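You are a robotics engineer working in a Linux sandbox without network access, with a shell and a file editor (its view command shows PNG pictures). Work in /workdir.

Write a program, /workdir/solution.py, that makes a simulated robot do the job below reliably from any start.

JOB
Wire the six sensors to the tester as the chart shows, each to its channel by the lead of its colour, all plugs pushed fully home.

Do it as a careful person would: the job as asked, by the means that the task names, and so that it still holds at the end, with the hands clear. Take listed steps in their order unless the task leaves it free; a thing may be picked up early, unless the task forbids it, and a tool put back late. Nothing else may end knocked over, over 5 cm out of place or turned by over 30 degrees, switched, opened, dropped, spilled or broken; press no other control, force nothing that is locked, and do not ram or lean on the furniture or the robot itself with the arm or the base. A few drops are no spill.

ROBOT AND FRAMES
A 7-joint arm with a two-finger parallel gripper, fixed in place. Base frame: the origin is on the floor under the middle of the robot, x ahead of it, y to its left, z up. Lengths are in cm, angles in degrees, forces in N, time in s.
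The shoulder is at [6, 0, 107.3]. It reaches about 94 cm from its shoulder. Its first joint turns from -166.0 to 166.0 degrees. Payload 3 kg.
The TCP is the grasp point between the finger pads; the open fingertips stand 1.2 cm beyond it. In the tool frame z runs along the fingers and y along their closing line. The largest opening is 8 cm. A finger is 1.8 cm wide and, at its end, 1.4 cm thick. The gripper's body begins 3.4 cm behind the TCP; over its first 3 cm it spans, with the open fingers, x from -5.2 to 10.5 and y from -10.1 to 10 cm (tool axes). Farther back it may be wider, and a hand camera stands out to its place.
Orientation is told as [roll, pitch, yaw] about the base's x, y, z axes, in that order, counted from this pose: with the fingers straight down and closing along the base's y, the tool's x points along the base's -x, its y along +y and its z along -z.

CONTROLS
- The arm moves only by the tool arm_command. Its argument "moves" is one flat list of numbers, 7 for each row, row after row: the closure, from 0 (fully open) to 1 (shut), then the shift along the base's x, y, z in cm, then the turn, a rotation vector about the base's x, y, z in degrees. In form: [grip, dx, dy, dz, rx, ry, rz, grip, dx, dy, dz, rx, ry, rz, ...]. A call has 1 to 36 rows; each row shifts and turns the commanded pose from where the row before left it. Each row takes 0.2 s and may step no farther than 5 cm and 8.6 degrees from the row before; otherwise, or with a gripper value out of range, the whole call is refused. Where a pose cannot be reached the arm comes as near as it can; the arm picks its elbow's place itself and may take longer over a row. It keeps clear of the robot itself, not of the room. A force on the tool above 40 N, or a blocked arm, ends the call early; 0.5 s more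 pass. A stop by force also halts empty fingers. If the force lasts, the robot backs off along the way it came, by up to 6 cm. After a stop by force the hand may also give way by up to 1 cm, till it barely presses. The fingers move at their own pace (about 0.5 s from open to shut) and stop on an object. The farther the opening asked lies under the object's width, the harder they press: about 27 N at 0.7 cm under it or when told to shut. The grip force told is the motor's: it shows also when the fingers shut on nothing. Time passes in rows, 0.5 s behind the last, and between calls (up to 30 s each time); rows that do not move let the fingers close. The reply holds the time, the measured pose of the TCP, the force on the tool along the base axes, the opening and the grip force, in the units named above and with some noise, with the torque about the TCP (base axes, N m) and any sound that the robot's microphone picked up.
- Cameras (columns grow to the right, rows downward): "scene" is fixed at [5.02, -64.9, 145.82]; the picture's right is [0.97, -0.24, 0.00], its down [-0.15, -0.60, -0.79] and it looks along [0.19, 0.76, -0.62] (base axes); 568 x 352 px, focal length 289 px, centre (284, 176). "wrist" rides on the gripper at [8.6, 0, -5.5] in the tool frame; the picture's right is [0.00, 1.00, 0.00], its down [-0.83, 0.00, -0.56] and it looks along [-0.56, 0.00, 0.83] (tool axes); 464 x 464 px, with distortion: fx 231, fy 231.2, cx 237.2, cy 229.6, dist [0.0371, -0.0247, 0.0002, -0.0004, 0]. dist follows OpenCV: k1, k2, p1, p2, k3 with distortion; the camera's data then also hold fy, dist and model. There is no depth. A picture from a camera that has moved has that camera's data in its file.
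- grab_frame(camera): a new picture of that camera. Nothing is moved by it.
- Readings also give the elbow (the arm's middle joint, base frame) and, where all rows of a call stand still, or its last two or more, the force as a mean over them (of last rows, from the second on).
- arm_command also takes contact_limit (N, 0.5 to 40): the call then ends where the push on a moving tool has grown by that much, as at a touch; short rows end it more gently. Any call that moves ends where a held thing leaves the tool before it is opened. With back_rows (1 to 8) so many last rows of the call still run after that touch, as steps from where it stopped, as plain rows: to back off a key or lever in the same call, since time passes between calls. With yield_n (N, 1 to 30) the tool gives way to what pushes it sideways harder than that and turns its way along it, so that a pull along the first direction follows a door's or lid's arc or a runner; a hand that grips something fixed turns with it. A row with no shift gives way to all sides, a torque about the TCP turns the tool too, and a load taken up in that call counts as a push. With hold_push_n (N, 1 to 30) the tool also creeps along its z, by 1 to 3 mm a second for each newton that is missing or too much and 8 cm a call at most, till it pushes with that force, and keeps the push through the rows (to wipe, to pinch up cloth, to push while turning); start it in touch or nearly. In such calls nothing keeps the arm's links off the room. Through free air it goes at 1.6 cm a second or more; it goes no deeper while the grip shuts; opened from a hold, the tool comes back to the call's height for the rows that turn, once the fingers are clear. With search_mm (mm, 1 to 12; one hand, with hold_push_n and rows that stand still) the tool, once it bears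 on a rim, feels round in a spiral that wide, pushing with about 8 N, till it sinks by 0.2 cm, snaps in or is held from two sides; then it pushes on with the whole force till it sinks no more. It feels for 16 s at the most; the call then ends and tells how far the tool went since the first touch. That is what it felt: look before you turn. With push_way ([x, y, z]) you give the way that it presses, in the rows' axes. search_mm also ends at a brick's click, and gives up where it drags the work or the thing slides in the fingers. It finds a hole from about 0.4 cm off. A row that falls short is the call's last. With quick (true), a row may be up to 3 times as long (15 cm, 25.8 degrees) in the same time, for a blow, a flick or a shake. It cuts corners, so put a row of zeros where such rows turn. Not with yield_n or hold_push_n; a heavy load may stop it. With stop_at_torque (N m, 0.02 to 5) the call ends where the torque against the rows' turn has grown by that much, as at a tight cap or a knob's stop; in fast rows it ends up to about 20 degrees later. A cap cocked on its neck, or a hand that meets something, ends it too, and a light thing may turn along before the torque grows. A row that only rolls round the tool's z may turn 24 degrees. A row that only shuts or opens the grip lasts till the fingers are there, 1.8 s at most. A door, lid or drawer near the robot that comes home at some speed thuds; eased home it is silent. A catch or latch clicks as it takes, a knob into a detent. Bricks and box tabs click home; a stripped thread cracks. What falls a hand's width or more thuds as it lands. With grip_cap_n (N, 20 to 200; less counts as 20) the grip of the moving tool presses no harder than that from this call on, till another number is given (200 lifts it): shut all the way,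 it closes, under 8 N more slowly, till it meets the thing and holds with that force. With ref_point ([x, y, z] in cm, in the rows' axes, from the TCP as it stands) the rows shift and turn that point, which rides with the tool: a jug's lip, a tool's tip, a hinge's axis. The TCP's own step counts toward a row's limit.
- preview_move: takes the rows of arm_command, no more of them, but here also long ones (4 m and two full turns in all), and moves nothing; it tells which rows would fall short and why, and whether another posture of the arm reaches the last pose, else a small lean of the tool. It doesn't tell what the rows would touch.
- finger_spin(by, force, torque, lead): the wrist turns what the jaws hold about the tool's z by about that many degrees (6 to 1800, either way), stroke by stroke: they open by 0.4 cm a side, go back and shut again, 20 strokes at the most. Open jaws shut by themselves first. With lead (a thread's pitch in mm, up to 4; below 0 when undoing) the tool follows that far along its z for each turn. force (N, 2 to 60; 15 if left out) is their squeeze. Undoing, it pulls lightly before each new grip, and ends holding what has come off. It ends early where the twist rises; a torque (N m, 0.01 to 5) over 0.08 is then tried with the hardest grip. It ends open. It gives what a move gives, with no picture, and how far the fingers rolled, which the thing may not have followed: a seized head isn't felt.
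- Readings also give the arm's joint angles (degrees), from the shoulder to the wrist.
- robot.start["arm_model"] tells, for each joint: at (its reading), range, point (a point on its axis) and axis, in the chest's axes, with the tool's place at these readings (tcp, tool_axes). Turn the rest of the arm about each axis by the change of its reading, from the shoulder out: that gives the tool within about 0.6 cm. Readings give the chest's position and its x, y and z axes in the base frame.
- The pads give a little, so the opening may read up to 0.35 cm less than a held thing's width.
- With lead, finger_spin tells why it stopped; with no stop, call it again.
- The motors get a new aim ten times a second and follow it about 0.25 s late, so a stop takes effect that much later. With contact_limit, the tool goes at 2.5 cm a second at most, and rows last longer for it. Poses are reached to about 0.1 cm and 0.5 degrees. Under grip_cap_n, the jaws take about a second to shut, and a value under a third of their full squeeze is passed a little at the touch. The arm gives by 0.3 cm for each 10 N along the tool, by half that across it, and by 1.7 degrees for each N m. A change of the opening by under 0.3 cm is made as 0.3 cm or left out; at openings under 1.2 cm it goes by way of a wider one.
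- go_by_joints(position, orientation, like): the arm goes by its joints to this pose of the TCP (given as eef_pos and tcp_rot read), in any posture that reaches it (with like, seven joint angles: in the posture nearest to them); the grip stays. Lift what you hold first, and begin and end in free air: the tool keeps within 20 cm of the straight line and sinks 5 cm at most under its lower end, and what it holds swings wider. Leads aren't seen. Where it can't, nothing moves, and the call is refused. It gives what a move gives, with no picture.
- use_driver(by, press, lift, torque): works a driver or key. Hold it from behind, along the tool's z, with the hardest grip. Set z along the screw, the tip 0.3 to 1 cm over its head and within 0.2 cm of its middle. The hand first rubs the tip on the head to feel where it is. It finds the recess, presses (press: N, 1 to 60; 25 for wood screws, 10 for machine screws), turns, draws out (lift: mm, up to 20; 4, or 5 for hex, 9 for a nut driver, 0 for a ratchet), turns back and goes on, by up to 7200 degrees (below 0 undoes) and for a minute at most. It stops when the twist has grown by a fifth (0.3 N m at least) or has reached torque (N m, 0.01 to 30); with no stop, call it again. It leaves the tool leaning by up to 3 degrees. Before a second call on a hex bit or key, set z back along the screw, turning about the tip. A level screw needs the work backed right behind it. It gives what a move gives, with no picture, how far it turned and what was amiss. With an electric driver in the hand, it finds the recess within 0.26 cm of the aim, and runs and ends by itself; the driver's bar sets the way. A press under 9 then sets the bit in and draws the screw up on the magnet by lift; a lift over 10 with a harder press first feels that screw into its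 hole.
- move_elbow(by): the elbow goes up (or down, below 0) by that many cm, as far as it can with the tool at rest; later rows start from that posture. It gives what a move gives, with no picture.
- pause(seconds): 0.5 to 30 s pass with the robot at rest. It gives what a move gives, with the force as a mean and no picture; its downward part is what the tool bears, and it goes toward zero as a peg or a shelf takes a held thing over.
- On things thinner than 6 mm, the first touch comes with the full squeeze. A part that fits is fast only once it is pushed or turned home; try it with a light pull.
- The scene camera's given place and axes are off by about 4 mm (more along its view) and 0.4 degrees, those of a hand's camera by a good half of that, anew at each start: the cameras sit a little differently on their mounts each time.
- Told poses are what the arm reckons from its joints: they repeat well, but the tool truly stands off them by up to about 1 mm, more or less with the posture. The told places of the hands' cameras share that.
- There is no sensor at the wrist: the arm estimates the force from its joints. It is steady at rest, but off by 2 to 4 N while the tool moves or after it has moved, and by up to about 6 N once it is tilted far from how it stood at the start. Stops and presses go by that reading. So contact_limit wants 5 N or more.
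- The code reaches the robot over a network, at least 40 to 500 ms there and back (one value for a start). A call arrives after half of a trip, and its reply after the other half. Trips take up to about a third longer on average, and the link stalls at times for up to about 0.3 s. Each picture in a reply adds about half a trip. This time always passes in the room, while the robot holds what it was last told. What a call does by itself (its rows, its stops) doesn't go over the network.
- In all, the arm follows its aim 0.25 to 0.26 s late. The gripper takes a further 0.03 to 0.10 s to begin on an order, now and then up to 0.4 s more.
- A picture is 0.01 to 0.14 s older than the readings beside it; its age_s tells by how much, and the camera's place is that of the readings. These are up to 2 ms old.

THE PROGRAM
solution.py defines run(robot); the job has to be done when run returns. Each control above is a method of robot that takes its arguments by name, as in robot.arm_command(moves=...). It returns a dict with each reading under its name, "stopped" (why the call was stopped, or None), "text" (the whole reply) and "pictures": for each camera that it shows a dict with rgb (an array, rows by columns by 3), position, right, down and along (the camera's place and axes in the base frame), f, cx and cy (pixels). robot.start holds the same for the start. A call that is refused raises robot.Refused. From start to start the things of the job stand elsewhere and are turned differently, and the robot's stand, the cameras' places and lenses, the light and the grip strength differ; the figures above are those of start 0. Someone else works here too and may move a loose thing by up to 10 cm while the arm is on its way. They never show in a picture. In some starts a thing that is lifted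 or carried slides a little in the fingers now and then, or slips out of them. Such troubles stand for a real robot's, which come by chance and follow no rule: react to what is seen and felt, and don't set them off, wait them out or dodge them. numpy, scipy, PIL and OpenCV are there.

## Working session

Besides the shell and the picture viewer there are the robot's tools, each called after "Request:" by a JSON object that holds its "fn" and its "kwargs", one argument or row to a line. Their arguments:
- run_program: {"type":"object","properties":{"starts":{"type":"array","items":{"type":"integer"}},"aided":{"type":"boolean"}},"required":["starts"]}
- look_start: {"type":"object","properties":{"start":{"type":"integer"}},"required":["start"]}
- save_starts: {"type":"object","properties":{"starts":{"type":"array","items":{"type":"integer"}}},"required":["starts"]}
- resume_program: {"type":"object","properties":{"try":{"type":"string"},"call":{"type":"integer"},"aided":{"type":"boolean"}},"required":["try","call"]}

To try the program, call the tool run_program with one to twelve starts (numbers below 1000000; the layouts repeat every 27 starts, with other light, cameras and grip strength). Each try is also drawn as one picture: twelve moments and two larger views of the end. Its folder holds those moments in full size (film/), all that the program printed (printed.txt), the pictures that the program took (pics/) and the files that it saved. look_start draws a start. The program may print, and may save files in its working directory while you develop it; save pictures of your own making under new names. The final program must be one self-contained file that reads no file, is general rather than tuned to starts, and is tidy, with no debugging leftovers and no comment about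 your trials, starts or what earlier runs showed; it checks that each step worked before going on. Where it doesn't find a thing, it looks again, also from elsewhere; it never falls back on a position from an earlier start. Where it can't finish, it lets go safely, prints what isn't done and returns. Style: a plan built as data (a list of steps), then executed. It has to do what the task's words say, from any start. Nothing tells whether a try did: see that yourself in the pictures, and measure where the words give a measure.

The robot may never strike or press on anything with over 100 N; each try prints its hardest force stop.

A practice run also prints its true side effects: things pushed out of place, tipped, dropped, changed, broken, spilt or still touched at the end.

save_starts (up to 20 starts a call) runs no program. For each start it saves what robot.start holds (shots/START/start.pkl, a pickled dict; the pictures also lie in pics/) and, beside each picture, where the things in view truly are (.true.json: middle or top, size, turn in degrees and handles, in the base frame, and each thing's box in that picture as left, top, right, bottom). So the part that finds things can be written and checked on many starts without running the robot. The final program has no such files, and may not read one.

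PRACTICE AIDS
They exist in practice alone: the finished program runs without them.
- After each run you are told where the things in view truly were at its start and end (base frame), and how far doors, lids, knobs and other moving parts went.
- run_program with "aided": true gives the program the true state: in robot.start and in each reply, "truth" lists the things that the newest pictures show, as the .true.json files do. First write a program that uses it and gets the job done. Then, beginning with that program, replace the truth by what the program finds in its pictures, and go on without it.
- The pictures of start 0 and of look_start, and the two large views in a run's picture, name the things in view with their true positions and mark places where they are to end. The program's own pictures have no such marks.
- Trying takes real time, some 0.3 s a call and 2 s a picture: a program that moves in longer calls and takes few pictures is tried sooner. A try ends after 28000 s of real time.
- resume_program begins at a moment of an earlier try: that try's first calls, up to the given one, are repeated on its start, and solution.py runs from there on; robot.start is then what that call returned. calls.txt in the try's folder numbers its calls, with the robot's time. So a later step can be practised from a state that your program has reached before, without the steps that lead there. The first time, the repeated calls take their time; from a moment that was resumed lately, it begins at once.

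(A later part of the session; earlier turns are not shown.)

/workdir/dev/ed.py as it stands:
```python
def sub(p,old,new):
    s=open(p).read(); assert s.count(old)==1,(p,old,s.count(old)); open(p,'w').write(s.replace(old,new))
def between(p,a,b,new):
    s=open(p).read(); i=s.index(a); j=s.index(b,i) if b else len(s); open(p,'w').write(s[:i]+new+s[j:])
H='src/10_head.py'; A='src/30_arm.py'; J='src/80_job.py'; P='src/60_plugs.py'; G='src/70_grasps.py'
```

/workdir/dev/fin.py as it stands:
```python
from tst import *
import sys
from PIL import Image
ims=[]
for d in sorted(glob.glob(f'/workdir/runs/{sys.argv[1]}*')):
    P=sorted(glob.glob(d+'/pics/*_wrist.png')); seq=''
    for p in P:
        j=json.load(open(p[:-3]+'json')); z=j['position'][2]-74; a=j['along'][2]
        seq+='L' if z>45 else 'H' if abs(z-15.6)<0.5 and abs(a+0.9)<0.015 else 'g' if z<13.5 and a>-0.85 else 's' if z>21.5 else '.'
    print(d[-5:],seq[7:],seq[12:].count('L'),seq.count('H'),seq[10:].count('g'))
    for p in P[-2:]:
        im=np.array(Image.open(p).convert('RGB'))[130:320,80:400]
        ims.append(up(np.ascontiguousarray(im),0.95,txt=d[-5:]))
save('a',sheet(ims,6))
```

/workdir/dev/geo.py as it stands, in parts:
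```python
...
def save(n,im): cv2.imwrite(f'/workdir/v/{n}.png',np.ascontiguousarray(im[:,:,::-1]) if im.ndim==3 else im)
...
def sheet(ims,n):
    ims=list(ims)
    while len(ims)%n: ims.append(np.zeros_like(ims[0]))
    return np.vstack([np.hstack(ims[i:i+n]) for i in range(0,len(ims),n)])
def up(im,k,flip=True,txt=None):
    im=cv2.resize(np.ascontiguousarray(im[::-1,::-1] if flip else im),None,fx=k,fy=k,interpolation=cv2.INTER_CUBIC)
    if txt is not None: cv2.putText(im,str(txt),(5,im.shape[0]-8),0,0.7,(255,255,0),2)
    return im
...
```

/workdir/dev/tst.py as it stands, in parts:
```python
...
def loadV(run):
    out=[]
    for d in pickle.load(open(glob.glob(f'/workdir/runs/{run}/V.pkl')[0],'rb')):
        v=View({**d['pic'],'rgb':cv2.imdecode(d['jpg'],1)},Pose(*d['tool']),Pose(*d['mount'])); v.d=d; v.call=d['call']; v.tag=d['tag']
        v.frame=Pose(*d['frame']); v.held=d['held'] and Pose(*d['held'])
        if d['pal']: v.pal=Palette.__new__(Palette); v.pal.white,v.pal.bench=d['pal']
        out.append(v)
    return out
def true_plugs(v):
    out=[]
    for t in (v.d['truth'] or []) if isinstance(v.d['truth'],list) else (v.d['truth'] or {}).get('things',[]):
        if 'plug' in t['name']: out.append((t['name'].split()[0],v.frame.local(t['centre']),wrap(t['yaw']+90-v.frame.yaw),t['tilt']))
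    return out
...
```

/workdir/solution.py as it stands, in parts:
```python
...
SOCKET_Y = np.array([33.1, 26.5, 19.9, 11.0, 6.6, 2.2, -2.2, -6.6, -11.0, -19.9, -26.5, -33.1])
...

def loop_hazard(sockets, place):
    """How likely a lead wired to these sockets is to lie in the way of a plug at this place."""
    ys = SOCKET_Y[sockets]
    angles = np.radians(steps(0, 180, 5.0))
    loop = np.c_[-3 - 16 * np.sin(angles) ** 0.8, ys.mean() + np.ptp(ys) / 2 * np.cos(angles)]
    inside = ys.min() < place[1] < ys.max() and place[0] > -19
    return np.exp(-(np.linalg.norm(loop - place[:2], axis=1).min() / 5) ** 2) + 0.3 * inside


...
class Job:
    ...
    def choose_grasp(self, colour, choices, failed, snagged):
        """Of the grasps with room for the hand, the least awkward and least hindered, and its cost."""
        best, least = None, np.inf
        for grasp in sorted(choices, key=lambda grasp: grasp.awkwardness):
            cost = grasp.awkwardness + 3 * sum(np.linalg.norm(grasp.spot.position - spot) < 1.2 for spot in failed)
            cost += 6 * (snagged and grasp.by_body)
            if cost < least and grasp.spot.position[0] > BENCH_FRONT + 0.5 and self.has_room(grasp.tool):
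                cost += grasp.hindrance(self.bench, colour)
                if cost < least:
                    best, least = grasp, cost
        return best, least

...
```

Request:
{"fn": "resume_program", "kwargs": {
  "try": "027_start81013",
  "call": 326,
  "aided": true
}}

```text
start 81013: the program ran to its end; ended at 921 s after 24 calls; force stops 0; side effects: none; picture: runs/028_start81013/film.png
truly, at the start (base frame, cm): yellow lead middle [25.1, 60.1, 74.3]; yellow plug middle [33.9, 69.0, 74.7], turned -61.0 degrees; yellow plug middle [37.3, 62.8, 74.7], turned -61.0 degrees; blue lead middle [18.3, 57.6, 74.4]; blue plug middle [24.8, 68.4, 74.7], turned -46.0 degrees; blue plug middle [29.3, 63.1, 74.7], turned -49.0 degrees; red lead middle [45.4, 42.9, 74.3]; red plug middle [54.3, 51.7, 74.7], turned -62.0 degrees; red plug middle [57.6, 45.5, 74.7], turned -62.0 degrees; purple lead middle [34.3, 46.2, 74.3]; purple plug middle [40.9, 56.8, 74.7], turned -48.0 degrees; purple plug middle [45.6, 51.6, 74.7], turned -48.0 degrees; white lead middle [61.7, 26.0, 74.3]; white plug middle [72.6, 31.8, 74.7], turned -77.0 degrees; white plug middle [74.1, 25.0, 74.7], turned -77.0 degrees; orange lead middle [52.0, 25.2, 74.4]
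truly, at the end (base frame, cm): yellow lead middle [30.8, 66.5, 77.3]; yellow plug middle [29.6, 80.7, 78.2], turned -45.0 degrees; yellow plug middle [45.2, 65.1, 78.2], turned -46.0 degrees; blue lead middle [35.6, 60.7, 76.4]; blue plug middle [51.4, 58.8, 78.2], turned -45.0 degrees; blue plug middle [34.2, 76.0, 78.2], turned 135.0 degrees; red lead middle [42.7, 56.7, 77.6]; red plug middle [54.5, 55.7, 78.2], turned -51.0 degrees; red plug middle [38.9, 71.3, 78.2], turned -172.0 degrees; purple lead middle [51.0, 46.1, 75.7]; purple plug middle [48.3, 61.9, 78.2], turned -45.0 degrees; purple plug middle [67.0, 43.2, 78.2], turned -46.0 degrees; white lead middle [59.1, 36.0, 75.9]; white plug middle [71.7, 38.5, 78.2], turned 135.0 degrees; white plug middle [60.8, 49.5, 78.1], turned -45.0 degrees; orange lead middle [60.6, 36.6, 76.2]
```

```bash
cd /workdir; dev/lg 028_start81013 0 999; cd dev; python3 - <<'E'
from tst import *
for v in loadV('028_start81013'):
    print(v.call,[(c,p.round(2).tolist(),t) for c,p,y,t in true_plugs(v) if (abs(p[1]+11)<1 or abs(p[1]-6.6)<1) and p[2]>3.5])
E
```

```text
326 regrip(8)
329  * regrip T(-2.23,-10.97,4.84 y0 l20) F[1.4,2.5,-1.7] gap 1.34 g26
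329 regrip -> True
329 after regrip heard [] T(-2.23,-10.97,4.84 y0 l20)
330  * push T(-2.17,-10.98,4.85 y0 l20) F[-0.8,3.2,-1.5] gap 1.31 g26  touch
332  * push T(-1.94,-11.00,4.85 y0 l19) F[-29.0,4.2,1.5] gap 1.31 g26
333 push(8) -> True
333 after push heard [] T(-1.94,-11.00,4.84 y0 l19)
337  fit_seated(white,8) -> 0.02
337 regrip(4)
340  * regrip T(-2.32,6.57,4.92 y-0 l20) F[2.3,2.0,-2.3] gap 1.34 g26
340 regrip -> True
340 after regrip heard [] T(-2.32,6.57,4.92 y-0 l20)
341  * push T(-2.30,6.61,4.94 y-0 l20) F[-1.0,2.0,-1.7] gap 1.31 g26  touch
343  * push T(-1.97,6.62,4.86 y0 l19) F[-29.3,-1.6,3.2] gap 1.31 g26
344 push(4) -> True
344 after push heard [] T(-1.96,6.61,4.86 y0 l19)
348  fit_seated(purple,4) -> -0.06
350 end
337 [('white', [-1.58, -10.96, 3.99], 92)]
348 [('purple', [-1.66, 6.65, 4.09], 90), ('white', [-1.58, -10.96, 3.99], 92)]
350 [('purple', [-1.66, 6.65, 4.09], 90), ('white', [-1.58, -10.96, 3.99], 92)]
```

```bash
cd /workdir; python3 - <<'E'
exec(open('dev/ed.py').read())
sub(G,'def loop_hazard(','''def under_wired_plug(place, filled):
    """Whether fingers at this place could come down on the cable that hangs from a plug in a socket."""
    return place[0] > -9 and any(abs(place[1] - SOCKET_Y[socket]) < 3 for socket in filled)


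def loop_hazard(''')
sub(J,"            cost += 6 * (snagged and grasp.by_body)\n","            cost += 6 * (snagged and grasp.by_body) + 4 * under_wired_plug(grasp.spot.position, self.filled)\n")
E
cat src/[1-9]*.py > solution.py; python3 -c "import solution" && rm -rf __pycache__; awk 'length>120{print FILENAME": "FNR}' solution.py; grep -n -E "open\(|pickle|truth|_log" solution.py; md5sum solution.py; rm -rf src_v8; cp -r src src_v8
python3 - <<'E'
import ast,re
s=open('/workdir/solution.py').read(); t=ast.parse(s)
names=[n.name for n in ast.walk(t) if isinstance(n,(ast.FunctionDef,ast.ClassDef))]+[x.id for n in t.body if isinstance(n,ast.Assign) for tg in n.targets for x in ast.walk(tg) if isinstance(x,ast.Name)]
print('unused:',[n for n in names if len(re.findall(r'\b'+n+r'\b',s))<2 and not n.startswith('__')])
print(94500%27)
E
ls runs | grep -c start945
```

```text
bdc40947d34e2485f0a30a137fb60569  solution.py
unused: ['run']
0
0
```

Request:
{"fn": "run_program", "kwargs": {
  "starts": [94501,94505,94506,94509,94513,94514,94516,94518,94521,94523,94524,94526]
}}

```text
start 94501: the program ran to its end; ended at 882 s after 295 calls; force stops 0; side effects: none; picture: runs/029_start94501/film.png
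truly, at the start (base frame, cm): yellow lead middle [57.4, 40.5, 74.4]; yellow plug middle [69.8, 40.2, 74.7], turned -107.0 degrees; yellow plug middle [67.8, 33.6, 74.7], turned -108.0 degrees; blue lead middle [60.0, 47.1, 74.4]; blue plug middle [68.3, 56.2, 74.7], turned -60.0 degrees; blue plug middle [72.2, 50.4, 74.7], turned -60.0 degrees; red lead middle [55.8, 10.5, 74.5]; red plug middle [68.2, 9.1, 74.7], turned -117.0 degrees; red plug middle [65.0, 2.9, 74.7], turned -117.0 degrees; purple lead middle [50.1, 21.5, 74.3]; purple plug middle [62.3, 18.9, 74.7], turned -119.0 degrees; purple plug middle [58.9, 12.7, 74.7], turned -119.0 degrees; white lead middle [57.8, -26.1, 74.3]; white plug middle [69.2, -21.0, 74.7], turned -82.0 degrees; white plug middle [70.1, -28.0, 74.7], turned -82.0 degrees; orange lead middle [45.8, 6.9, 74.3]
truly, at the end (base frame, cm): yellow lead middle [62.7, 34.9, 75.7]; yellow plug middle [72.9, 46.1, 78.3], turned -89.0 degrees; yellow plug middle [73.0, 24.0, 78.2], turned -91.0 degrees; blue lead middle [63.0, 27.3, 76.1]; blue plug middle [73.0, 15.2, 78.2], turned -90.0 degrees; blue plug middle [73.0, 39.5, 78.2], turned 90.0 degrees; red lead middle [63.1, 23.1, 75.8]; red plug middle [73.0, 10.8, 78.2], turned -90.0 degrees; red plug middle [73.0, 32.9, 78.2], turned 90.0 degrees; purple lead middle [63.6, 6.0, 75.6]; purple plug middle [73.0, 19.6, 78.2], turned -90.0 degrees; purple plug middle [73.0, -6.9, 78.2], turned -90.0 degrees; white lead middle [61.9, -5.5, 75.6]; white plug middle [73.0, 2.0, 78.2], turned -90.0 degrees; white plug middle [73.0, -13.5, 78.2], turned -90.0 degrees; orange lead middle [63.8, -6.8, 75.9]

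start 94505: the program ran to its end; ended at 827 s after 288 calls; force stops 0; side effects: none; picture: runs/029_start94505/film.png
truly, at the start (base frame, cm): yellow lead middle [2.9, 53.9, 74.3]; yellow plug middle [13.2, 60.9, 74.7], turned -72.0 degrees; yellow plug middle [15.3, 54.2, 74.7], turned -72.0 degrees; blue lead middle [-1.5, 69.9, 74.3]; blue plug middle [7.9, 78.1, 74.7], turned -32.0 degrees; red lead middle [27.9, 30.4, 74.4]; red plug middle [32.0, 42.2, 74.7], turned -37.0 degrees; red plug middle [37.7, 38.0, 74.7], turned -36.0 degrees; purple lead middle [21.6, 45.2, 74.3]; purple plug middle [25.3, 57.1, 74.7], turned -34.0 degrees; purple plug middle [31.1, 53.2, 74.7], turned -34.0 degrees; white lead middle [62.0, 14.1, 74.3]; white plug middle [59.8, 26.3, 74.7], turned -6.0 degrees; white plug middle [66.7, 25.6, 74.7], turned -6.0 degrees; orange lead middle [33.9, 34.6, 74.3]; orange plug middle [41.7, 44.3, 74.7], turned -55.0 degrees
truly, at the end (base frame, cm): yellow lead middle [12.8, 61.8, 75.7]; yellow plug middle [11.9, 77.1, 78.2], turned -45.0 degrees; yellow plug middle [27.5, 61.5, 78.3], turned -45.0 degrees; blue lead middle [17.9, 57.0, 76.6]; blue plug middle [33.8, 55.3, 78.2], turned -45.0 degrees; blue plug middle [16.6, 72.5, 78.2], turned 135.0 degrees; red lead middle [21.5, 53.3, 76.1]; red plug middle [36.9, 52.2, 78.2], turned -45.0 degrees; red plug middle [21.3, 67.8, 78.2], turned 135.0 degrees; purple lead middle [33.4, 42.2, 75.8]; purple plug middle [30.7, 58.4, 78.2], turned -45.0 degrees; purple plug middle [49.4, 39.7, 78.2], turned -45.0 degrees; white lead middle [41.3, 32.4, 76.0]; white plug middle [54.1, 35.0, 78.2], turned 135.0 degrees; white plug middle [43.1, 45.9,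 78.2], turned -45.0 degrees; orange lead middle [43.0, 32.8, 75.6]

start 94506: the program ran to its end; ended at 872 s after 331 calls; force stops 0; side effects: none; picture: runs/029_start94506/film.png
truly, at the start (base frame, cm): yellow lead middle [13.9, 37.3, 74.3]; yellow plug middle [17.0, 49.4, 74.7], turned -31.0 degrees; yellow plug middle [23.1, 45.8, 74.7], turned -31.0 degrees; blue lead middle [1.5, 54.3, 74.3]; blue plug middle [4.7, 66.3, 74.7], turned -31.0 degrees; blue plug middle [10.7, 62.7, 74.7], turned -31.0 degrees; red lead middle [32.7, 37.3, 74.3]; red plug middle [42.9, 44.7, 74.7], turned -71.0 degrees; red plug middle [45.1, 38.0, 74.7], turned -72.0 degrees; purple lead middle [24.3, 29.8, 74.4]; purple plug middle [33.3, 38.5, 74.7], turned -58.0 degrees; purple plug middle [36.2, 32.6, 74.7], turned -62.0 degrees; white lead middle [42.6, 5.1, 74.2]; white plug middle [51.3, 14.0, 74.7], turned -61.0 degrees; white plug middle [54.7, 7.9, 74.7], turned -61.0 degrees; orange lead middle [48.1, 21.2, 74.3]
truly, at the end (base frame, cm): yellow lead middle [19.8, 54.7, 75.5]; yellow plug middle [19.0, 70.0, 78.1], turned -45.0 degrees; yellow plug middle [34.6, 54.5, 78.2], turned -46.0 degrees; blue lead middle [25.4, 49.2, 76.3]; blue plug middle [23.6, 65.4, 78.1], turned -45.0 degrees; blue plug middle [40.8, 48.2, 78.2], turned -45.0 degrees; red lead middle [29.2, 46.5, 75.7]; red plug middle [43.9, 45.1, 78.2], turned 135.0 degrees; red plug middle [28.3, 60.7, 78.2], turned -45.0 degrees; purple lead middle [40.6, 34.9, 75.8]; purple plug middle [37.7, 51.3, 78.2], turned -44.0 degrees; purple plug middle [56.5, 32.6, 78.2], turned -45.0 degrees; white lead middle [47.6, 25.8, 75.7]; white plug middle [50.2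, 38.9, 78.2], turned -45.0 degrees; white plug middle [61.1, 27.9, 78.2], turned -45.0 degrees; orange lead middle [50.1, 25.8, 75.6]

start 94509: the program ran to its end; ended at 804 s after 281 calls; force stops 0; side effects: none; picture: runs/029_start94509/film.png
truly, at the start (base frame, cm): yellow lead middle [18.2, 51.0, 74.4]; yellow plug middle [20.7, 63.2, 74.7], turned -25.0 degrees; yellow plug middle [26.7, 60.0, 74.7], turned -33.0 degrees; blue lead middle [0.8, 63.2, 74.3]; blue plug middle [7.4, 73.7, 74.7], turned -48.0 degrees; blue plug middle [12.1, 68.5, 74.7], turned -48.0 degrees; red lead middle [33.6, 42.7, 74.3]; red plug middle [42.7, 51.2, 74.7], turned -63.0 degrees; red plug middle [45.9, 45.0, 74.7], turned -63.0 degrees; purple lead middle [20.6, 42.5, 74.5]; purple plug middle [29.7, 50.7, 74.7], turned -67.0 degrees; purple plug middle [33.1, 44.6, 74.7], turned -64.0 degrees; white lead middle [63.9, 15.7, 74.3]; white plug middle [65.1, 28.1, 74.7], turned -22.0 degrees; white plug middle [71.6, 25.5, 74.7], turned -22.0 degrees; orange lead middle [46.6, 26.0, 74.3]
truly, at the end (base frame, cm): yellow lead middle [19.6, 62.0, 75.7]; yellow plug middle [19.0, 77.1, 78.2], turned -45.0 degrees; yellow plug middle [34.6, 61.5, 78.2], turned -46.0 degrees; blue lead middle [25.0, 57.0, 76.5]; blue plug middle [40.9, 55.3, 78.2], turned -45.0 degrees; blue plug middle [23.7, 72.4, 78.2], turned 135.0 degrees; red lead middle [28.7, 52.8, 75.7]; red plug middle [28.3, 67.8, 78.2], turned -45.0 degrees; red plug middle [44.0, 52.2, 78.2], turned -45.0 degrees; purple lead middle [40.4, 43.0, 76.3]; purple plug middle [37.7, 58.4, 78.2], turned -45.0 degrees; purple plug middle [56.5, 39.7, 78.2], turned 134.0 degrees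; white lead middle [48.4, 32.2, 76.3]; white plug middle [61.1, 35.0, 78.2], turned 135.0 degrees; white plug middle [50.2, 45.9, 78.2], turned -45.0 degrees; orange lead middle [50.0, 33.4, 76.0]

start 94513: the program ran to its end; ended at 760 s after 280 calls; force stops 0; side effects: none; picture: runs/029_start94513/film.png
truly, at the start (base frame, cm): yellow lead middle [25.1, 60.1, 74.3]; yellow plug middle [33.9, 69.0, 74.7], turned -61.0 degrees; yellow plug middle [37.3, 62.8, 74.7], turned -61.0 degrees; blue lead middle [18.3, 57.6, 74.4]; blue plug middle [24.8, 68.4, 74.7], turned -46.0 degrees; blue plug middle [29.3, 63.1, 74.7], turned -49.0 degrees; red lead middle [45.4, 42.9, 74.3]; red plug middle [54.3, 51.7, 74.7], turned -62.0 degrees; red plug middle [57.6, 45.5, 74.7], turned -62.0 degrees; purple lead middle [34.3, 46.2, 74.3]; purple plug middle [40.9, 56.8, 74.7], turned -48.0 degrees; purple plug middle [45.6, 51.6, 74.7], turned -48.0 degrees; white lead middle [61.7, 26.0, 74.3]; white plug middle [72.6, 31.8, 74.7], turned -77.0 degrees; white plug middle [74.1, 25.0, 74.7], turned -77.0 degrees; orange lead middle [52.0, 25.2, 74.4]
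truly, at the end (base frame, cm): yellow lead middle [30.0, 66.1, 75.9]; yellow plug middle [45.2, 65.1, 78.2], turned -45.0 degrees; yellow plug middle [29.6, 80.7, 78.2], turned 135.0 degrees; blue lead middle [35.5, 60.7, 76.3]; blue plug middle [51.4, 58.8, 78.2], turned -45.0 degrees; blue plug middle [34.2, 76.0, 78.2], turned 135.0 degrees; red lead middle [39.7, 56.1, 76.2]; red plug middle [54.5, 55.7, 78.2], turned 135.0 degrees; red plug middle [38.9, 71.3, 78.2], turned -45.0 degrees; purple lead middle [51.1, 46.2, 76.1]; purple plug middle [67.1, 43.2, 78.2], turned -45.0 degrees; purple plug middle [48.3, 61.9, 78.2], turned 135.0 degrees; white lead middle [58.9, 35.7, 76.4]; white plug middle [71.7, 38.5, 78.2], turned 135.0 degrees; white plug middle [60.8, 49.5, 78.2], turned -45.0 degrees; orange lead middle [60.6, 36.4, 75.9]

start 94514: the program ran to its end; ended at 835 s after 287 calls; force stops 0; side effects: none; picture: runs/029_start94514/film.png
truly, at the start (base frame, cm): yellow lead middle [17.3, 39.6, 74.3]; yellow plug middle [18.3, 52.0, 74.7], turned -21.0 degrees; yellow plug middle [24.8, 49.5, 74.7], turned -21.0 degrees; blue lead middle [4.3, 51.6, 74.3]; blue plug middle [8.5, 63.3, 74.7], turned -36.0 degrees; blue plug middle [14.2, 59.2, 74.7], turned -36.0 degrees; red lead middle [35.4, 29.1, 74.3]; red plug middle [43.3, 38.8, 74.7], turned -55.0 degrees; red plug middle [47.3, 33.0, 74.7], turned -55.0 degrees; purple lead middle [33.1, 43.0, 74.3]; purple plug middle [35.3, 55.2, 74.7], turned -27.0 degrees; purple plug middle [41.5, 52.1, 74.7], turned -27.0 degrees; white lead middle [47.6, 8.6, 74.3]; white plug middle [55.8, 18.0, 74.7], turned -57.0 degrees; white plug middle [59.5, 12.1,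 74.7], turned -57.0 degrees; orange lead middle [53.3, 22.5, 74.3]
truly, at the end (base frame, cm): yellow lead middle [23.4, 58.3, 75.6]; yellow plug middle [22.5, 73.6, 78.2], turned -45.0 degrees; yellow plug middle [38.1, 58.0, 78.2], turned -46.0 degrees; blue lead middle [28.6, 53.3, 76.8]; blue plug middle [44.4, 51.7, 78.2], turned -45.0 degrees; blue plug middle [27.2, 68.9, 78.2], turned 135.0 degrees; red lead middle [32.1, 49.3, 75.7]; red plug middle [31.9, 64.2, 78.2], turned -45.0 degrees; red plug middle [47.5, 48.6, 78.2], turned -45.0 degrees; purple lead middle [44.2, 39.2, 75.9]; purple plug middle [60.0, 36.1, 78.3], turned -45.0 degrees; purple plug middle [41.3, 54.8, 78.2], turned 135.0 degrees; white lead middle [51.0, 29.4, 75.8]; white plug middle [53.7, 42.4, 78.2], turned -45.0 degrees; white plug middle [64.7, 31.4, 78.2], turned -45.0 degrees; orange lead middle [53.5, 29.4, 75.6]

start 94516: the program ran to its end; ended at 963 s after 313 calls; force stops 0; side effects: none; picture: runs/029_start94516/film.png
truly, at the start (base frame, cm): yellow lead middle [9.9, 49.0, 74.3]; yellow plug middle [12.0, 61.3, 74.7], turned -26.0 degrees; yellow plug middle [18.3, 58.2, 74.7], turned -26.0 degrees; blue lead middle [5.6, 65.7, 74.3]; blue plug middle [14.8, 74.1, 74.7], turned -31.0 degrees; red lead middle [34.2, 38.9, 74.3]; red plug middle [38.2, 50.7, 74.7], turned -35.0 degrees; red plug middle [43.9, 46.7, 74.7], turned -35.0 degrees; purple lead middle [20.6, 57.9, 74.3]; purple plug middle [22.2, 70.9, 74.7], turned -48.0 degrees; purple plug middle [26.9, 65.6, 74.7], turned -48.0 degrees; white lead middle [48.8, 23.3, 74.3]; white plug middle [57.2, 32.5, 74.7], turned -59.0 degrees; white plug middle [60.8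, 26.5, 74.7], turned -59.0 degrees; orange lead middle [37.9, 26.5, 74.3]; orange plug middle [46.2, 35.7, 74.7], turned -59.0 degrees
truly, at the end (base frame, cm): yellow lead middle [16.0, 66.0, 75.8]; yellow plug middle [31.1, 65.0, 78.2], turned -45.0 degrees; yellow plug middle [15.5, 80.7, 78.2], turned 135.0 degrees; blue lead middle [21.3, 60.7, 77.0]; blue plug middle [37.3, 58.8, 78.2], turned -45.0 degrees; blue plug middle [20.1, 76.0, 78.2], turned 135.0 degrees; red lead middle [25.2, 56.4, 75.7]; red plug middle [24.8, 71.3, 78.2], turned -45.0 degrees; red plug middle [40.4, 55.7, 78.2], turned -45.0 degrees; purple lead middle [38.1, 45.6, 75.8]; purple plug middle [34.2, 61.9, 78.2], turned -45.0 degrees; purple plug middle [52.9, 43.2, 78.2], turned -46.0 degrees; white lead middle [44.7, 35.8, 76.2]; white plug middle [57.6, 38.5, 78.1], turned 135.0 degrees; white plug middle [46.6, 49.5, 78.2], turned -45.0 degrees; orange lead middle [46.6, 36.6, 76.8]

start 94518: the program ran to its end; ended at 839 s after 289 calls; force stops 0; side effects: none; picture: runs/029_start94518/film.png
truly, at the start (base frame, cm): yellow lead middle [8.6, 55.3, 74.3]; yellow plug middle [17.8, 63.7, 74.7], turned -64.0 degrees; yellow plug middle [20.8, 57.4, 74.7], turned -64.0 degrees; blue lead middle [-7.7, 61.7, 74.3]; blue plug middle [3.1, 67.8, 74.7], turned -77.0 degrees; blue plug middle [4.7, 61.0, 74.7], turned -77.0 degrees; red lead middle [33.2, 34.8, 74.3]; red plug middle [39.2, 45.7, 74.7], turned -45.0 degrees; red plug middle [44.2, 40.8, 74.7], turned -45.0 degrees; purple lead middle [22.6, 46.0, 74.3]; purple plug middle [30.9, 55.3, 74.7], turned -58.0 degrees; purple plug middle [34.6, 49.3, 74.7], turned -58.0 degrees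; white lead middle [43.0, 10.7, 74.3]; white plug middle [52.3, 19.0, 74.7], turned -65.0 degrees; white plug middle [55.3, 12.7, 74.7], turned -65.0 degrees; orange lead middle [38.8, 24.7, 74.3]
truly, at the end (base frame, cm): yellow lead middle [16.0, 59.1, 75.7]; yellow plug middle [31.1, 58.0, 78.2], turned -45.0 degrees; yellow plug middle [15.4, 73.6, 78.2], turned 135.0 degrees; blue lead middle [21.8, 52.9, 76.3]; blue plug middle [20.1, 68.9, 78.2], turned -45.0 degrees; blue plug middle [37.3, 51.8, 78.2], turned -46.0 degrees; red lead middle [25.7, 49.1, 75.7]; red plug middle [40.4, 48.6, 78.2], turned 135.0 degrees; red plug middle [24.8, 64.3, 78.2], turned -45.0 degrees; purple lead middle [37.2, 38.6, 75.7]; purple plug middle [34.2, 54.8, 78.2], turned -44.0 degrees; purple plug middle [52.9, 36.1, 78.2], turned -46.0 degrees; white lead middle [44.0, 29.3, 75.8]; white plug middle [46.6, 42.4, 78.2], turned -45.0 degrees; white plug middle [57.6, 31.5, 78.2], turned -45.0 degrees; orange lead middle [46.5, 30.0, 76.0]

start 94521: the program ran to its end; ended at 811 s after 293 calls; force stops 0; side effects: none; picture: runs/029_start94521/film.png
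truly, at the start (base frame, cm): yellow lead middle [4.5, 52.2, 74.3]; yellow plug middle [12.3, 61.9, 74.7], turned -56.0 degrees; yellow plug middle [16.3, 56.1, 74.7], turned -55.0 degrees; blue lead middle [-7.8, 61.2, 74.2]; blue plug middle [0.4, 70.5, 74.7], turned -58.0 degrees; blue plug middle [4.2, 64.6, 74.7], turned -58.0 degrees; red lead middle [37.2, 39.4, 74.3]; red plug middle [37.5, 51.8, 74.7], turned -18.0 degrees; red plug middle [44.2, 49.7, 74.7], turned -18.0 degrees; purple lead middle [16.6, 58.9, 74.3]; purple plug middle [25.5, 67.6, 74.7], turned -62.0 degrees; purple plug middle [28.8, 61.4, 74.7], turned -62.0 degrees; white lead middle [33.4, 19.3, 74.1]; white plug middle [41.7, 28.6, 74.7], turned -58.0 degrees; white plug middle [45.3, 22.6, 74.7], turned -58.0 degrees; orange lead middle [38.4, 27.7, 74.9]
truly, at the end (base frame, cm): yellow lead middle [16.3, 65.3, 75.6]; yellow plug middle [15.5, 80.6, 78.2], turned -45.0 degrees; yellow plug middle [31.1, 65.0, 78.2], turned -46.0 degrees; blue lead middle [21.5, 60.6, 76.4]; blue plug middle [37.3, 58.8, 78.2], turned -45.0 degrees; blue plug middle [20.1, 76.0, 78.2], turned 135.0 degrees; red lead middle [25.0, 56.4, 75.7]; red plug middle [24.8, 71.3, 78.2], turned -45.0 degrees; red plug middle [40.4, 55.7, 78.2], turned -45.0 degrees; purple lead middle [37.0, 45.7, 75.9]; purple plug middle [34.2, 61.9, 78.2], turned -45.0 degrees; purple plug middle [52.9, 43.2, 78.2], turned -46.0 degrees; white lead middle [43.8, 36.9, 76.4]; white plug middle [57.6, 38.5, 78.2], turned -45.0 degrees; white plug middle [46.6, 49.5, 78.2], turned 135.0 degrees; orange lead middle [46.9, 36.0, 76.0]

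start 94523: the program ran to its end; ended at 855 s after 288 calls; force stops 0; side effects: none; picture: runs/029_start94523/film.png
truly, at the start (base frame, cm): yellow lead middle [2.9, 56.6, 74.3]; yellow plug middle [11.5, 65.5, 74.7], turned -60.0 degrees; yellow plug middle [15.0, 59.4, 74.7], turned -60.0 degrees; blue lead middle [-9.7, 69.7, 74.3]; blue plug middle [1.2, 75.7, 74.7], turned -78.0 degrees; blue plug middle [2.7, 68.9, 74.7], turned -77.0 degrees; red lead middle [22.7, 35.9, 74.3]; red plug middle [31.1, 45.1, 74.7], turned -58.0 degrees; red plug middle [34.8, 39.2, 74.7], turned -58.0 degrees; purple lead middle [11.0, 46.4, 74.3]; purple plug middle [20.1, 55.0, 74.7], turned -63.0 degrees; purple plug middle [23.3, 48.7, 74.7], turned -63.0 degrees; white lead middle [41.4, 19.0, 74.3]; white plug middle [49.6, 28.3, 74.7], turned -58.0 degrees; white plug middle [53.4, 22.4, 74.7], turned -58.0 degrees; orange lead middle [35.1, 33.0, 74.3]
truly, at the end (base frame, cm): yellow lead middle [12.6, 61.9, 75.6]; yellow plug middle [11.9, 77.1, 78.2], turned -45.0 degrees; yellow plug middle [27.5, 61.5, 78.2], turned -45.0 degrees; blue lead middle [18.7, 56.1, 76.7]; blue plug middle [16.6, 72.5, 78.2], turned -45.0 degrees; blue plug middle [33.7, 55.3, 78.2], turned -45.0 degrees; red lead middle [21.2, 53.8, 76.2]; red plug middle [36.9, 52.2, 78.2], turned -45.0 degrees; red plug middle [21.2, 67.8, 78.2], turned 135.0 degrees; purple lead middle [33.3, 42.4, 75.8]; purple plug middle [30.7, 58.4, 78.2], turned -45.0 degrees; purple plug middle [49.4, 39.7, 78.2], turned -46.0 degrees; white lead middle [40.8, 32.8, 75.5]; white plug middle [43.1, 45.9, 78.2], turned -45.0 degrees; white plug middle [54.1, 35.0, 78.2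], turned -45.0 degrees; orange lead middle [43.0, 33.0, 76.2]

start 94524: the program ran to its end; ended at 749 s after 278 calls; force stops 0; side effects: none; picture: runs/029_start94524/film.png
truly, at the start (base frame, cm): yellow lead middle [14.1, 54.7, 74.5]; yellow plug middle [21.3, 64.4, 74.7], turned -56.0 degrees; yellow plug middle [26.7, 58.5, 74.7], turned -60.0 degrees; blue lead middle [9.9, 61.9, 74.4]; blue plug middle [13.7, 74.2, 74.7], turned -30.0 degrees; blue plug middle [18.4, 70.2, 74.7], turned -29.0 degrees; red lead middle [30.1, 40.7, 74.3]; red plug middle [37.0, 51.1, 74.7], turned -50.0 degrees; red plug middle [41.5, 45.8, 74.7], turned -50.0 degrees; purple lead middle [25.5, 54.5, 74.3]; purple plug middle [31.9, 65.2, 74.7], turned -50.0 degrees; purple plug middle [36.6, 60.0, 74.7], turned -49.0 degrees; white lead middle [62.9, 6.5, 74.3]; white plug middle [62.7, 19.0, 74.7], turned -16.0 degrees; white plug middle [69.4, 17.1, 74.7], turned -16.0 degrees; orange lead middle [54.2, 23.8, 74.3]
truly, at the end (base frame, cm): yellow lead middle [26.2, 62.9, 76.0]; yellow plug middle [41.7, 61.5, 78.2], turned -45.0 degrees; yellow plug middle [26.1, 77.1, 78.2], turned 135.0 degrees; blue lead middle [32.4, 56.4, 76.7]; blue plug middle [47.9, 55.3, 78.2], turned 135.0 degrees; blue plug middle [30.7, 72.4, 78.2], turned 135.0 degrees; red lead middle [36.4, 52.6, 75.8]; red plug middle [51.0, 52.2, 78.2], turned 135.0 degrees; red plug middle [35.4, 67.8, 78.2], turned -45.0 degrees; purple lead middle [47.6, 42.0, 75.9]; purple plug middle [44.8, 58.4, 78.2], turned -45.0 degrees; purple plug middle [63.5, 39.7, 78.2], turned -46.0 degrees; white lead middle [54.5, 33.0, 75.6]; white plug middle [57.3, 45.9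, 78.2], turned -45.0 degrees; white plug middle [68.2, 35.0, 78.2], turned -45.0 degrees; orange lead middle [57.2, 32.8, 75.6]

start 94526: the program ran to its end; ended at 933 s after 300 calls; force stops 0; side effects: none; picture: runs/029_start94526/film.png
truly, at the start (base frame, cm): yellow lead middle [22.6, 66.7, 74.3]; yellow plug middle [32.6, 74.1, 74.7], turned -70.0 degrees; yellow plug middle [35.0, 67.5, 74.7], turned -70.0 degrees; blue lead middle [16.5, 54.9, 74.3]; blue plug middle [22.0, 66.1, 74.7], turned -43.0 degrees; blue plug middle [27.2, 61.3, 74.7], turned -42.0 degrees; red lead middle [49.7, 39.6, 74.3]; red plug middle [56.3, 50.2, 74.7], turned -48.0 degrees; red plug middle [61.0, 45.0, 74.7], turned -48.0 degrees; purple lead middle [32.5, 46.7, 74.3]; purple plug middle [41.7, 55.1, 74.7], turned -64.0 degrees; purple plug middle [44.8, 48.8, 74.7], turned -64.0 degrees; white lead middle [52.2, 16.9, 74.2]; white plug middle [61.8, 24.7, 74.7], turned -67.0 degrees; white plug middle [64.5, 18.3, 74.7], turned -67.0 degrees; orange lead middle [61.2, 28.1, 74.3]
truly, at the end (base frame, cm): yellow lead middle [30.3, 65.3, 75.7]; yellow plug middle [29.6, 80.7, 78.2], turned -45.0 degrees; yellow plug middle [45.2, 65.0, 78.2], turned -45.0 degrees; blue lead middle [36.0, 60.8, 75.8]; blue plug middle [51.4, 58.8, 78.2], turned -45.0 degrees; blue plug middle [34.3, 76.0, 78.2], turned 135.0 degrees; red lead middle [39.5, 56.5, 76.8]; red plug middle [54.6, 55.7, 78.2], turned 135.0 degrees; red plug middle [38.9, 71.3, 78.2], turned -45.0 degrees; purple lead middle [51.3, 45.7, 75.6]; purple plug middle [48.4, 61.9, 78.2], turned -45.0 degrees; purple plug middle [67.1, 43.2, 78.2], turned -46.0 degrees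; white lead middle [58.2, 36.2, 75.8]; white plug middle [60.8, 49.5, 78.2], turned -45.0 degrees; white plug middle [71.8, 38.5, 78.2], turned -45.0 degrees; orange lead middle [61.1, 37.2, 76.4]
```

```bash
cd /workdir/dev; python3 fin.py 029; cat ../runs/029_*/printed.txt | wc -c; md5sum ../solution.py ../runs/029_start94501/solution.py
```

```text
94501 gsssss.gLH..gH..gLH..gH..gLH..gH...gLH..gH..gLH..gH....gLH..gH..... 6 12 12
94505 gsssss.gLH..gH..gLH..gH..gLH..gH..gLH..gH...gLH..gH..gLH..gH..... 6 12 12
94506 g.gsssss.gLH..gH..gLH..gH....gLH...gH..gLH..gH......gLH..gH..gLH..gH..... 6 12 12
94509 gsssss.gLH..gH..gLH..gH...gLH..gH...gLH..gH..gLH..gH..gLH..gH..... 6 12 12
94513 gsssss.gLH..gH..gLH..gH..gLH..gH..gLH..gH...gLH..gH..gLH..gH..... 6 12 12
94514 gsssss.gLH..gH..gLH..gH..gLH..gH..gLH..gH..gLH..gH..gLH..gH..... 6 12 12
94516 gsssss.gLH...gH..gLH..gH..gLH..gH..gLH..gH...gLH..gss.gH.gH..gLH..gH..... 6 13 14
94518 g.gsssss.gLH..gH..gLH..gH..gLH..gH...gLH..gH..gLH..gH..gLH..gH..... 6 12 12
94521 gsssss.gLH...gH..gLH..gHH..gLH..gH..gLH..s.gH..gLH..gH..gLH..gH..... 6 13 12
94523 .gg.gsssss.gLH..gH..gLH..gH..gLH..gH..gLH..gH..gLH..gH..gLH..gH..... 6 12 13
94524 gsssss.gLH..gH..gLH..gH..gLH..gH..gLH..gH...gLH..gH..gLH..gH..... 6 12 12
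94526 gsssss.gLH..gH...gLH..gH...gLH..gH....gLH...gH..gLH..gH..gLH..gH..... 6 12 12
0
bdc40947d34e2485f0a30a137fb60569  ../solution.py
bdc40947d34e2485f0a30a137fb60569  ../runs/029_start94501/solution.py
```

View /workdir/v/a.png

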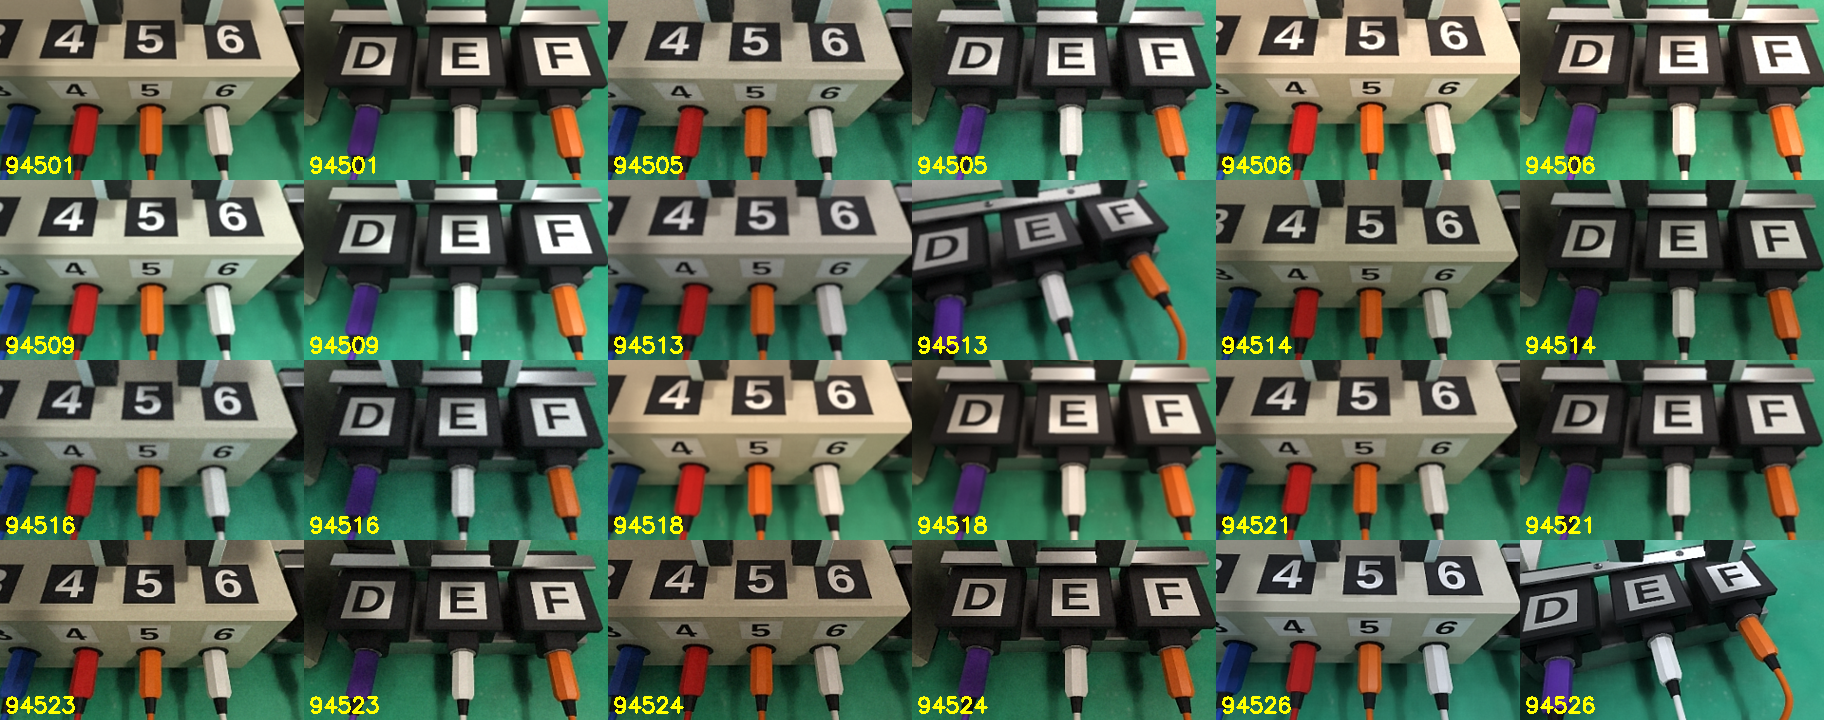

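```bash
cd /workdir/dev; python3 fin.py 021 >/dev/null; python3 - <<'E'
from tst import *
from PIL import Image
a=Image.open('/workdir/v/a.png'); a.resize((a.width*3//4,a.height*3//4)).save('/workdir/v/b.png')
P=sorted(glob.glob('/workdir/runs/029_start94516/pics/*_wrist.png'))[56:68]
save('a',sheet([up(np.array(Image.open(p).convert('RGB'))[:424],0.55,txt=p[-13:-10]) for p in P],6))
E
```

```text
(no output)
```

View /workdir/v/a.png

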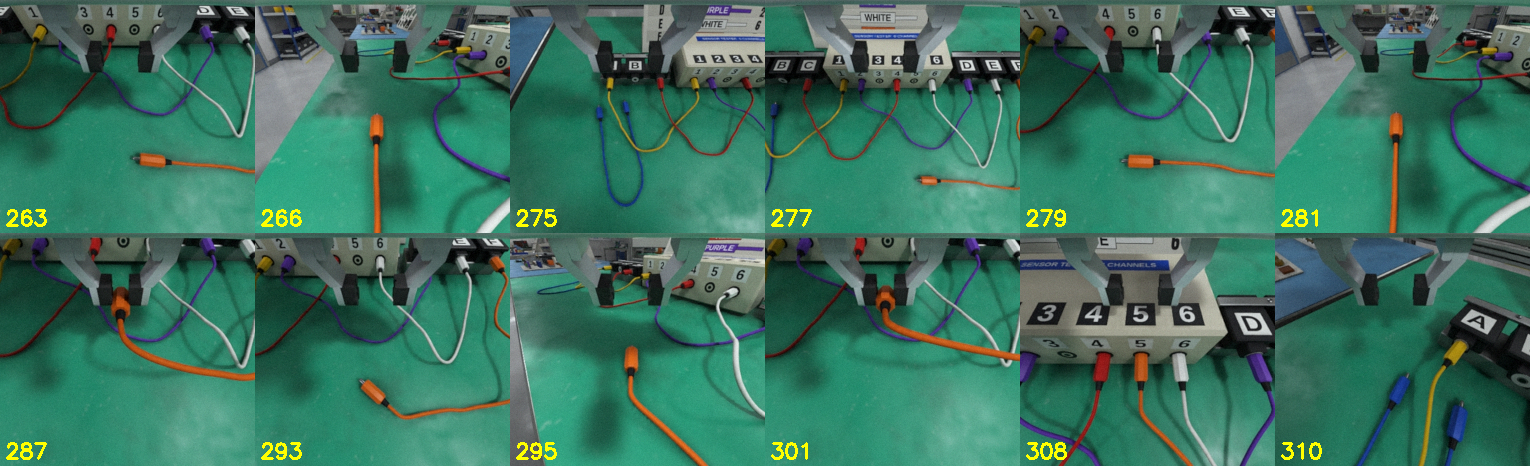

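View /workdir/v/b.png

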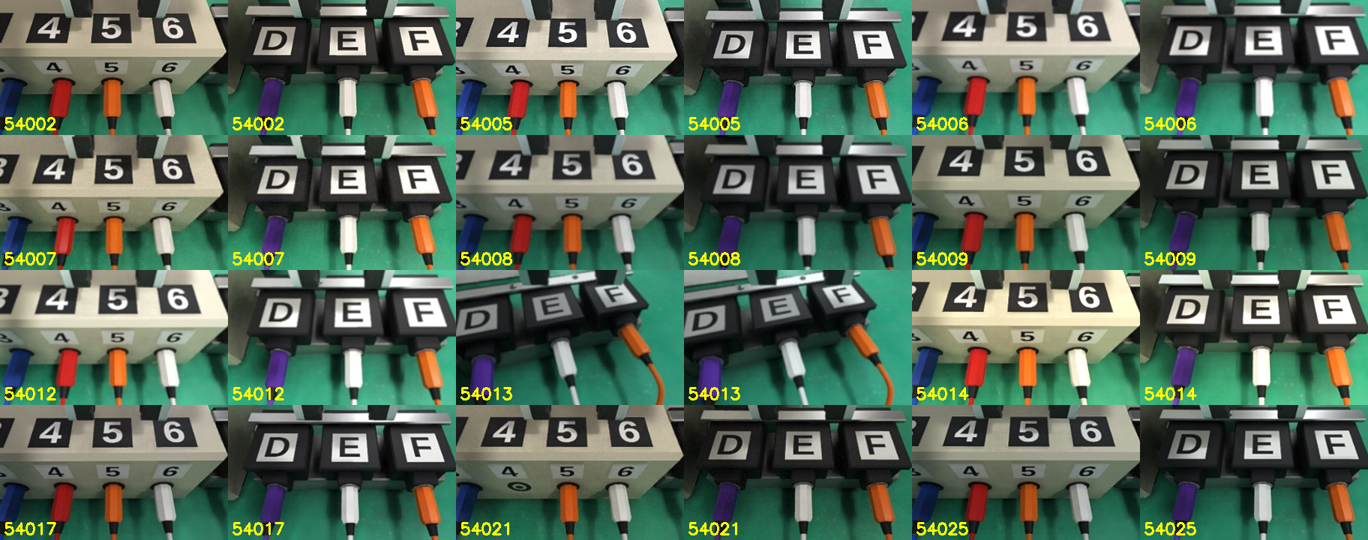

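```bash
cd /workdir && md5sum solution.py && python3 -m py_compile solution.py && echo compiled && wc -l solution.py && grep -nE "open\(|truth|pickle|imwrite|np\.save|np\.load" solution.py; grep -n "^def run" solution.py
```

```text
bdc40947d34e2485f0a30a137fb60569  solution.py
compiled
1522 solution.py
1508:def run(robot):
```

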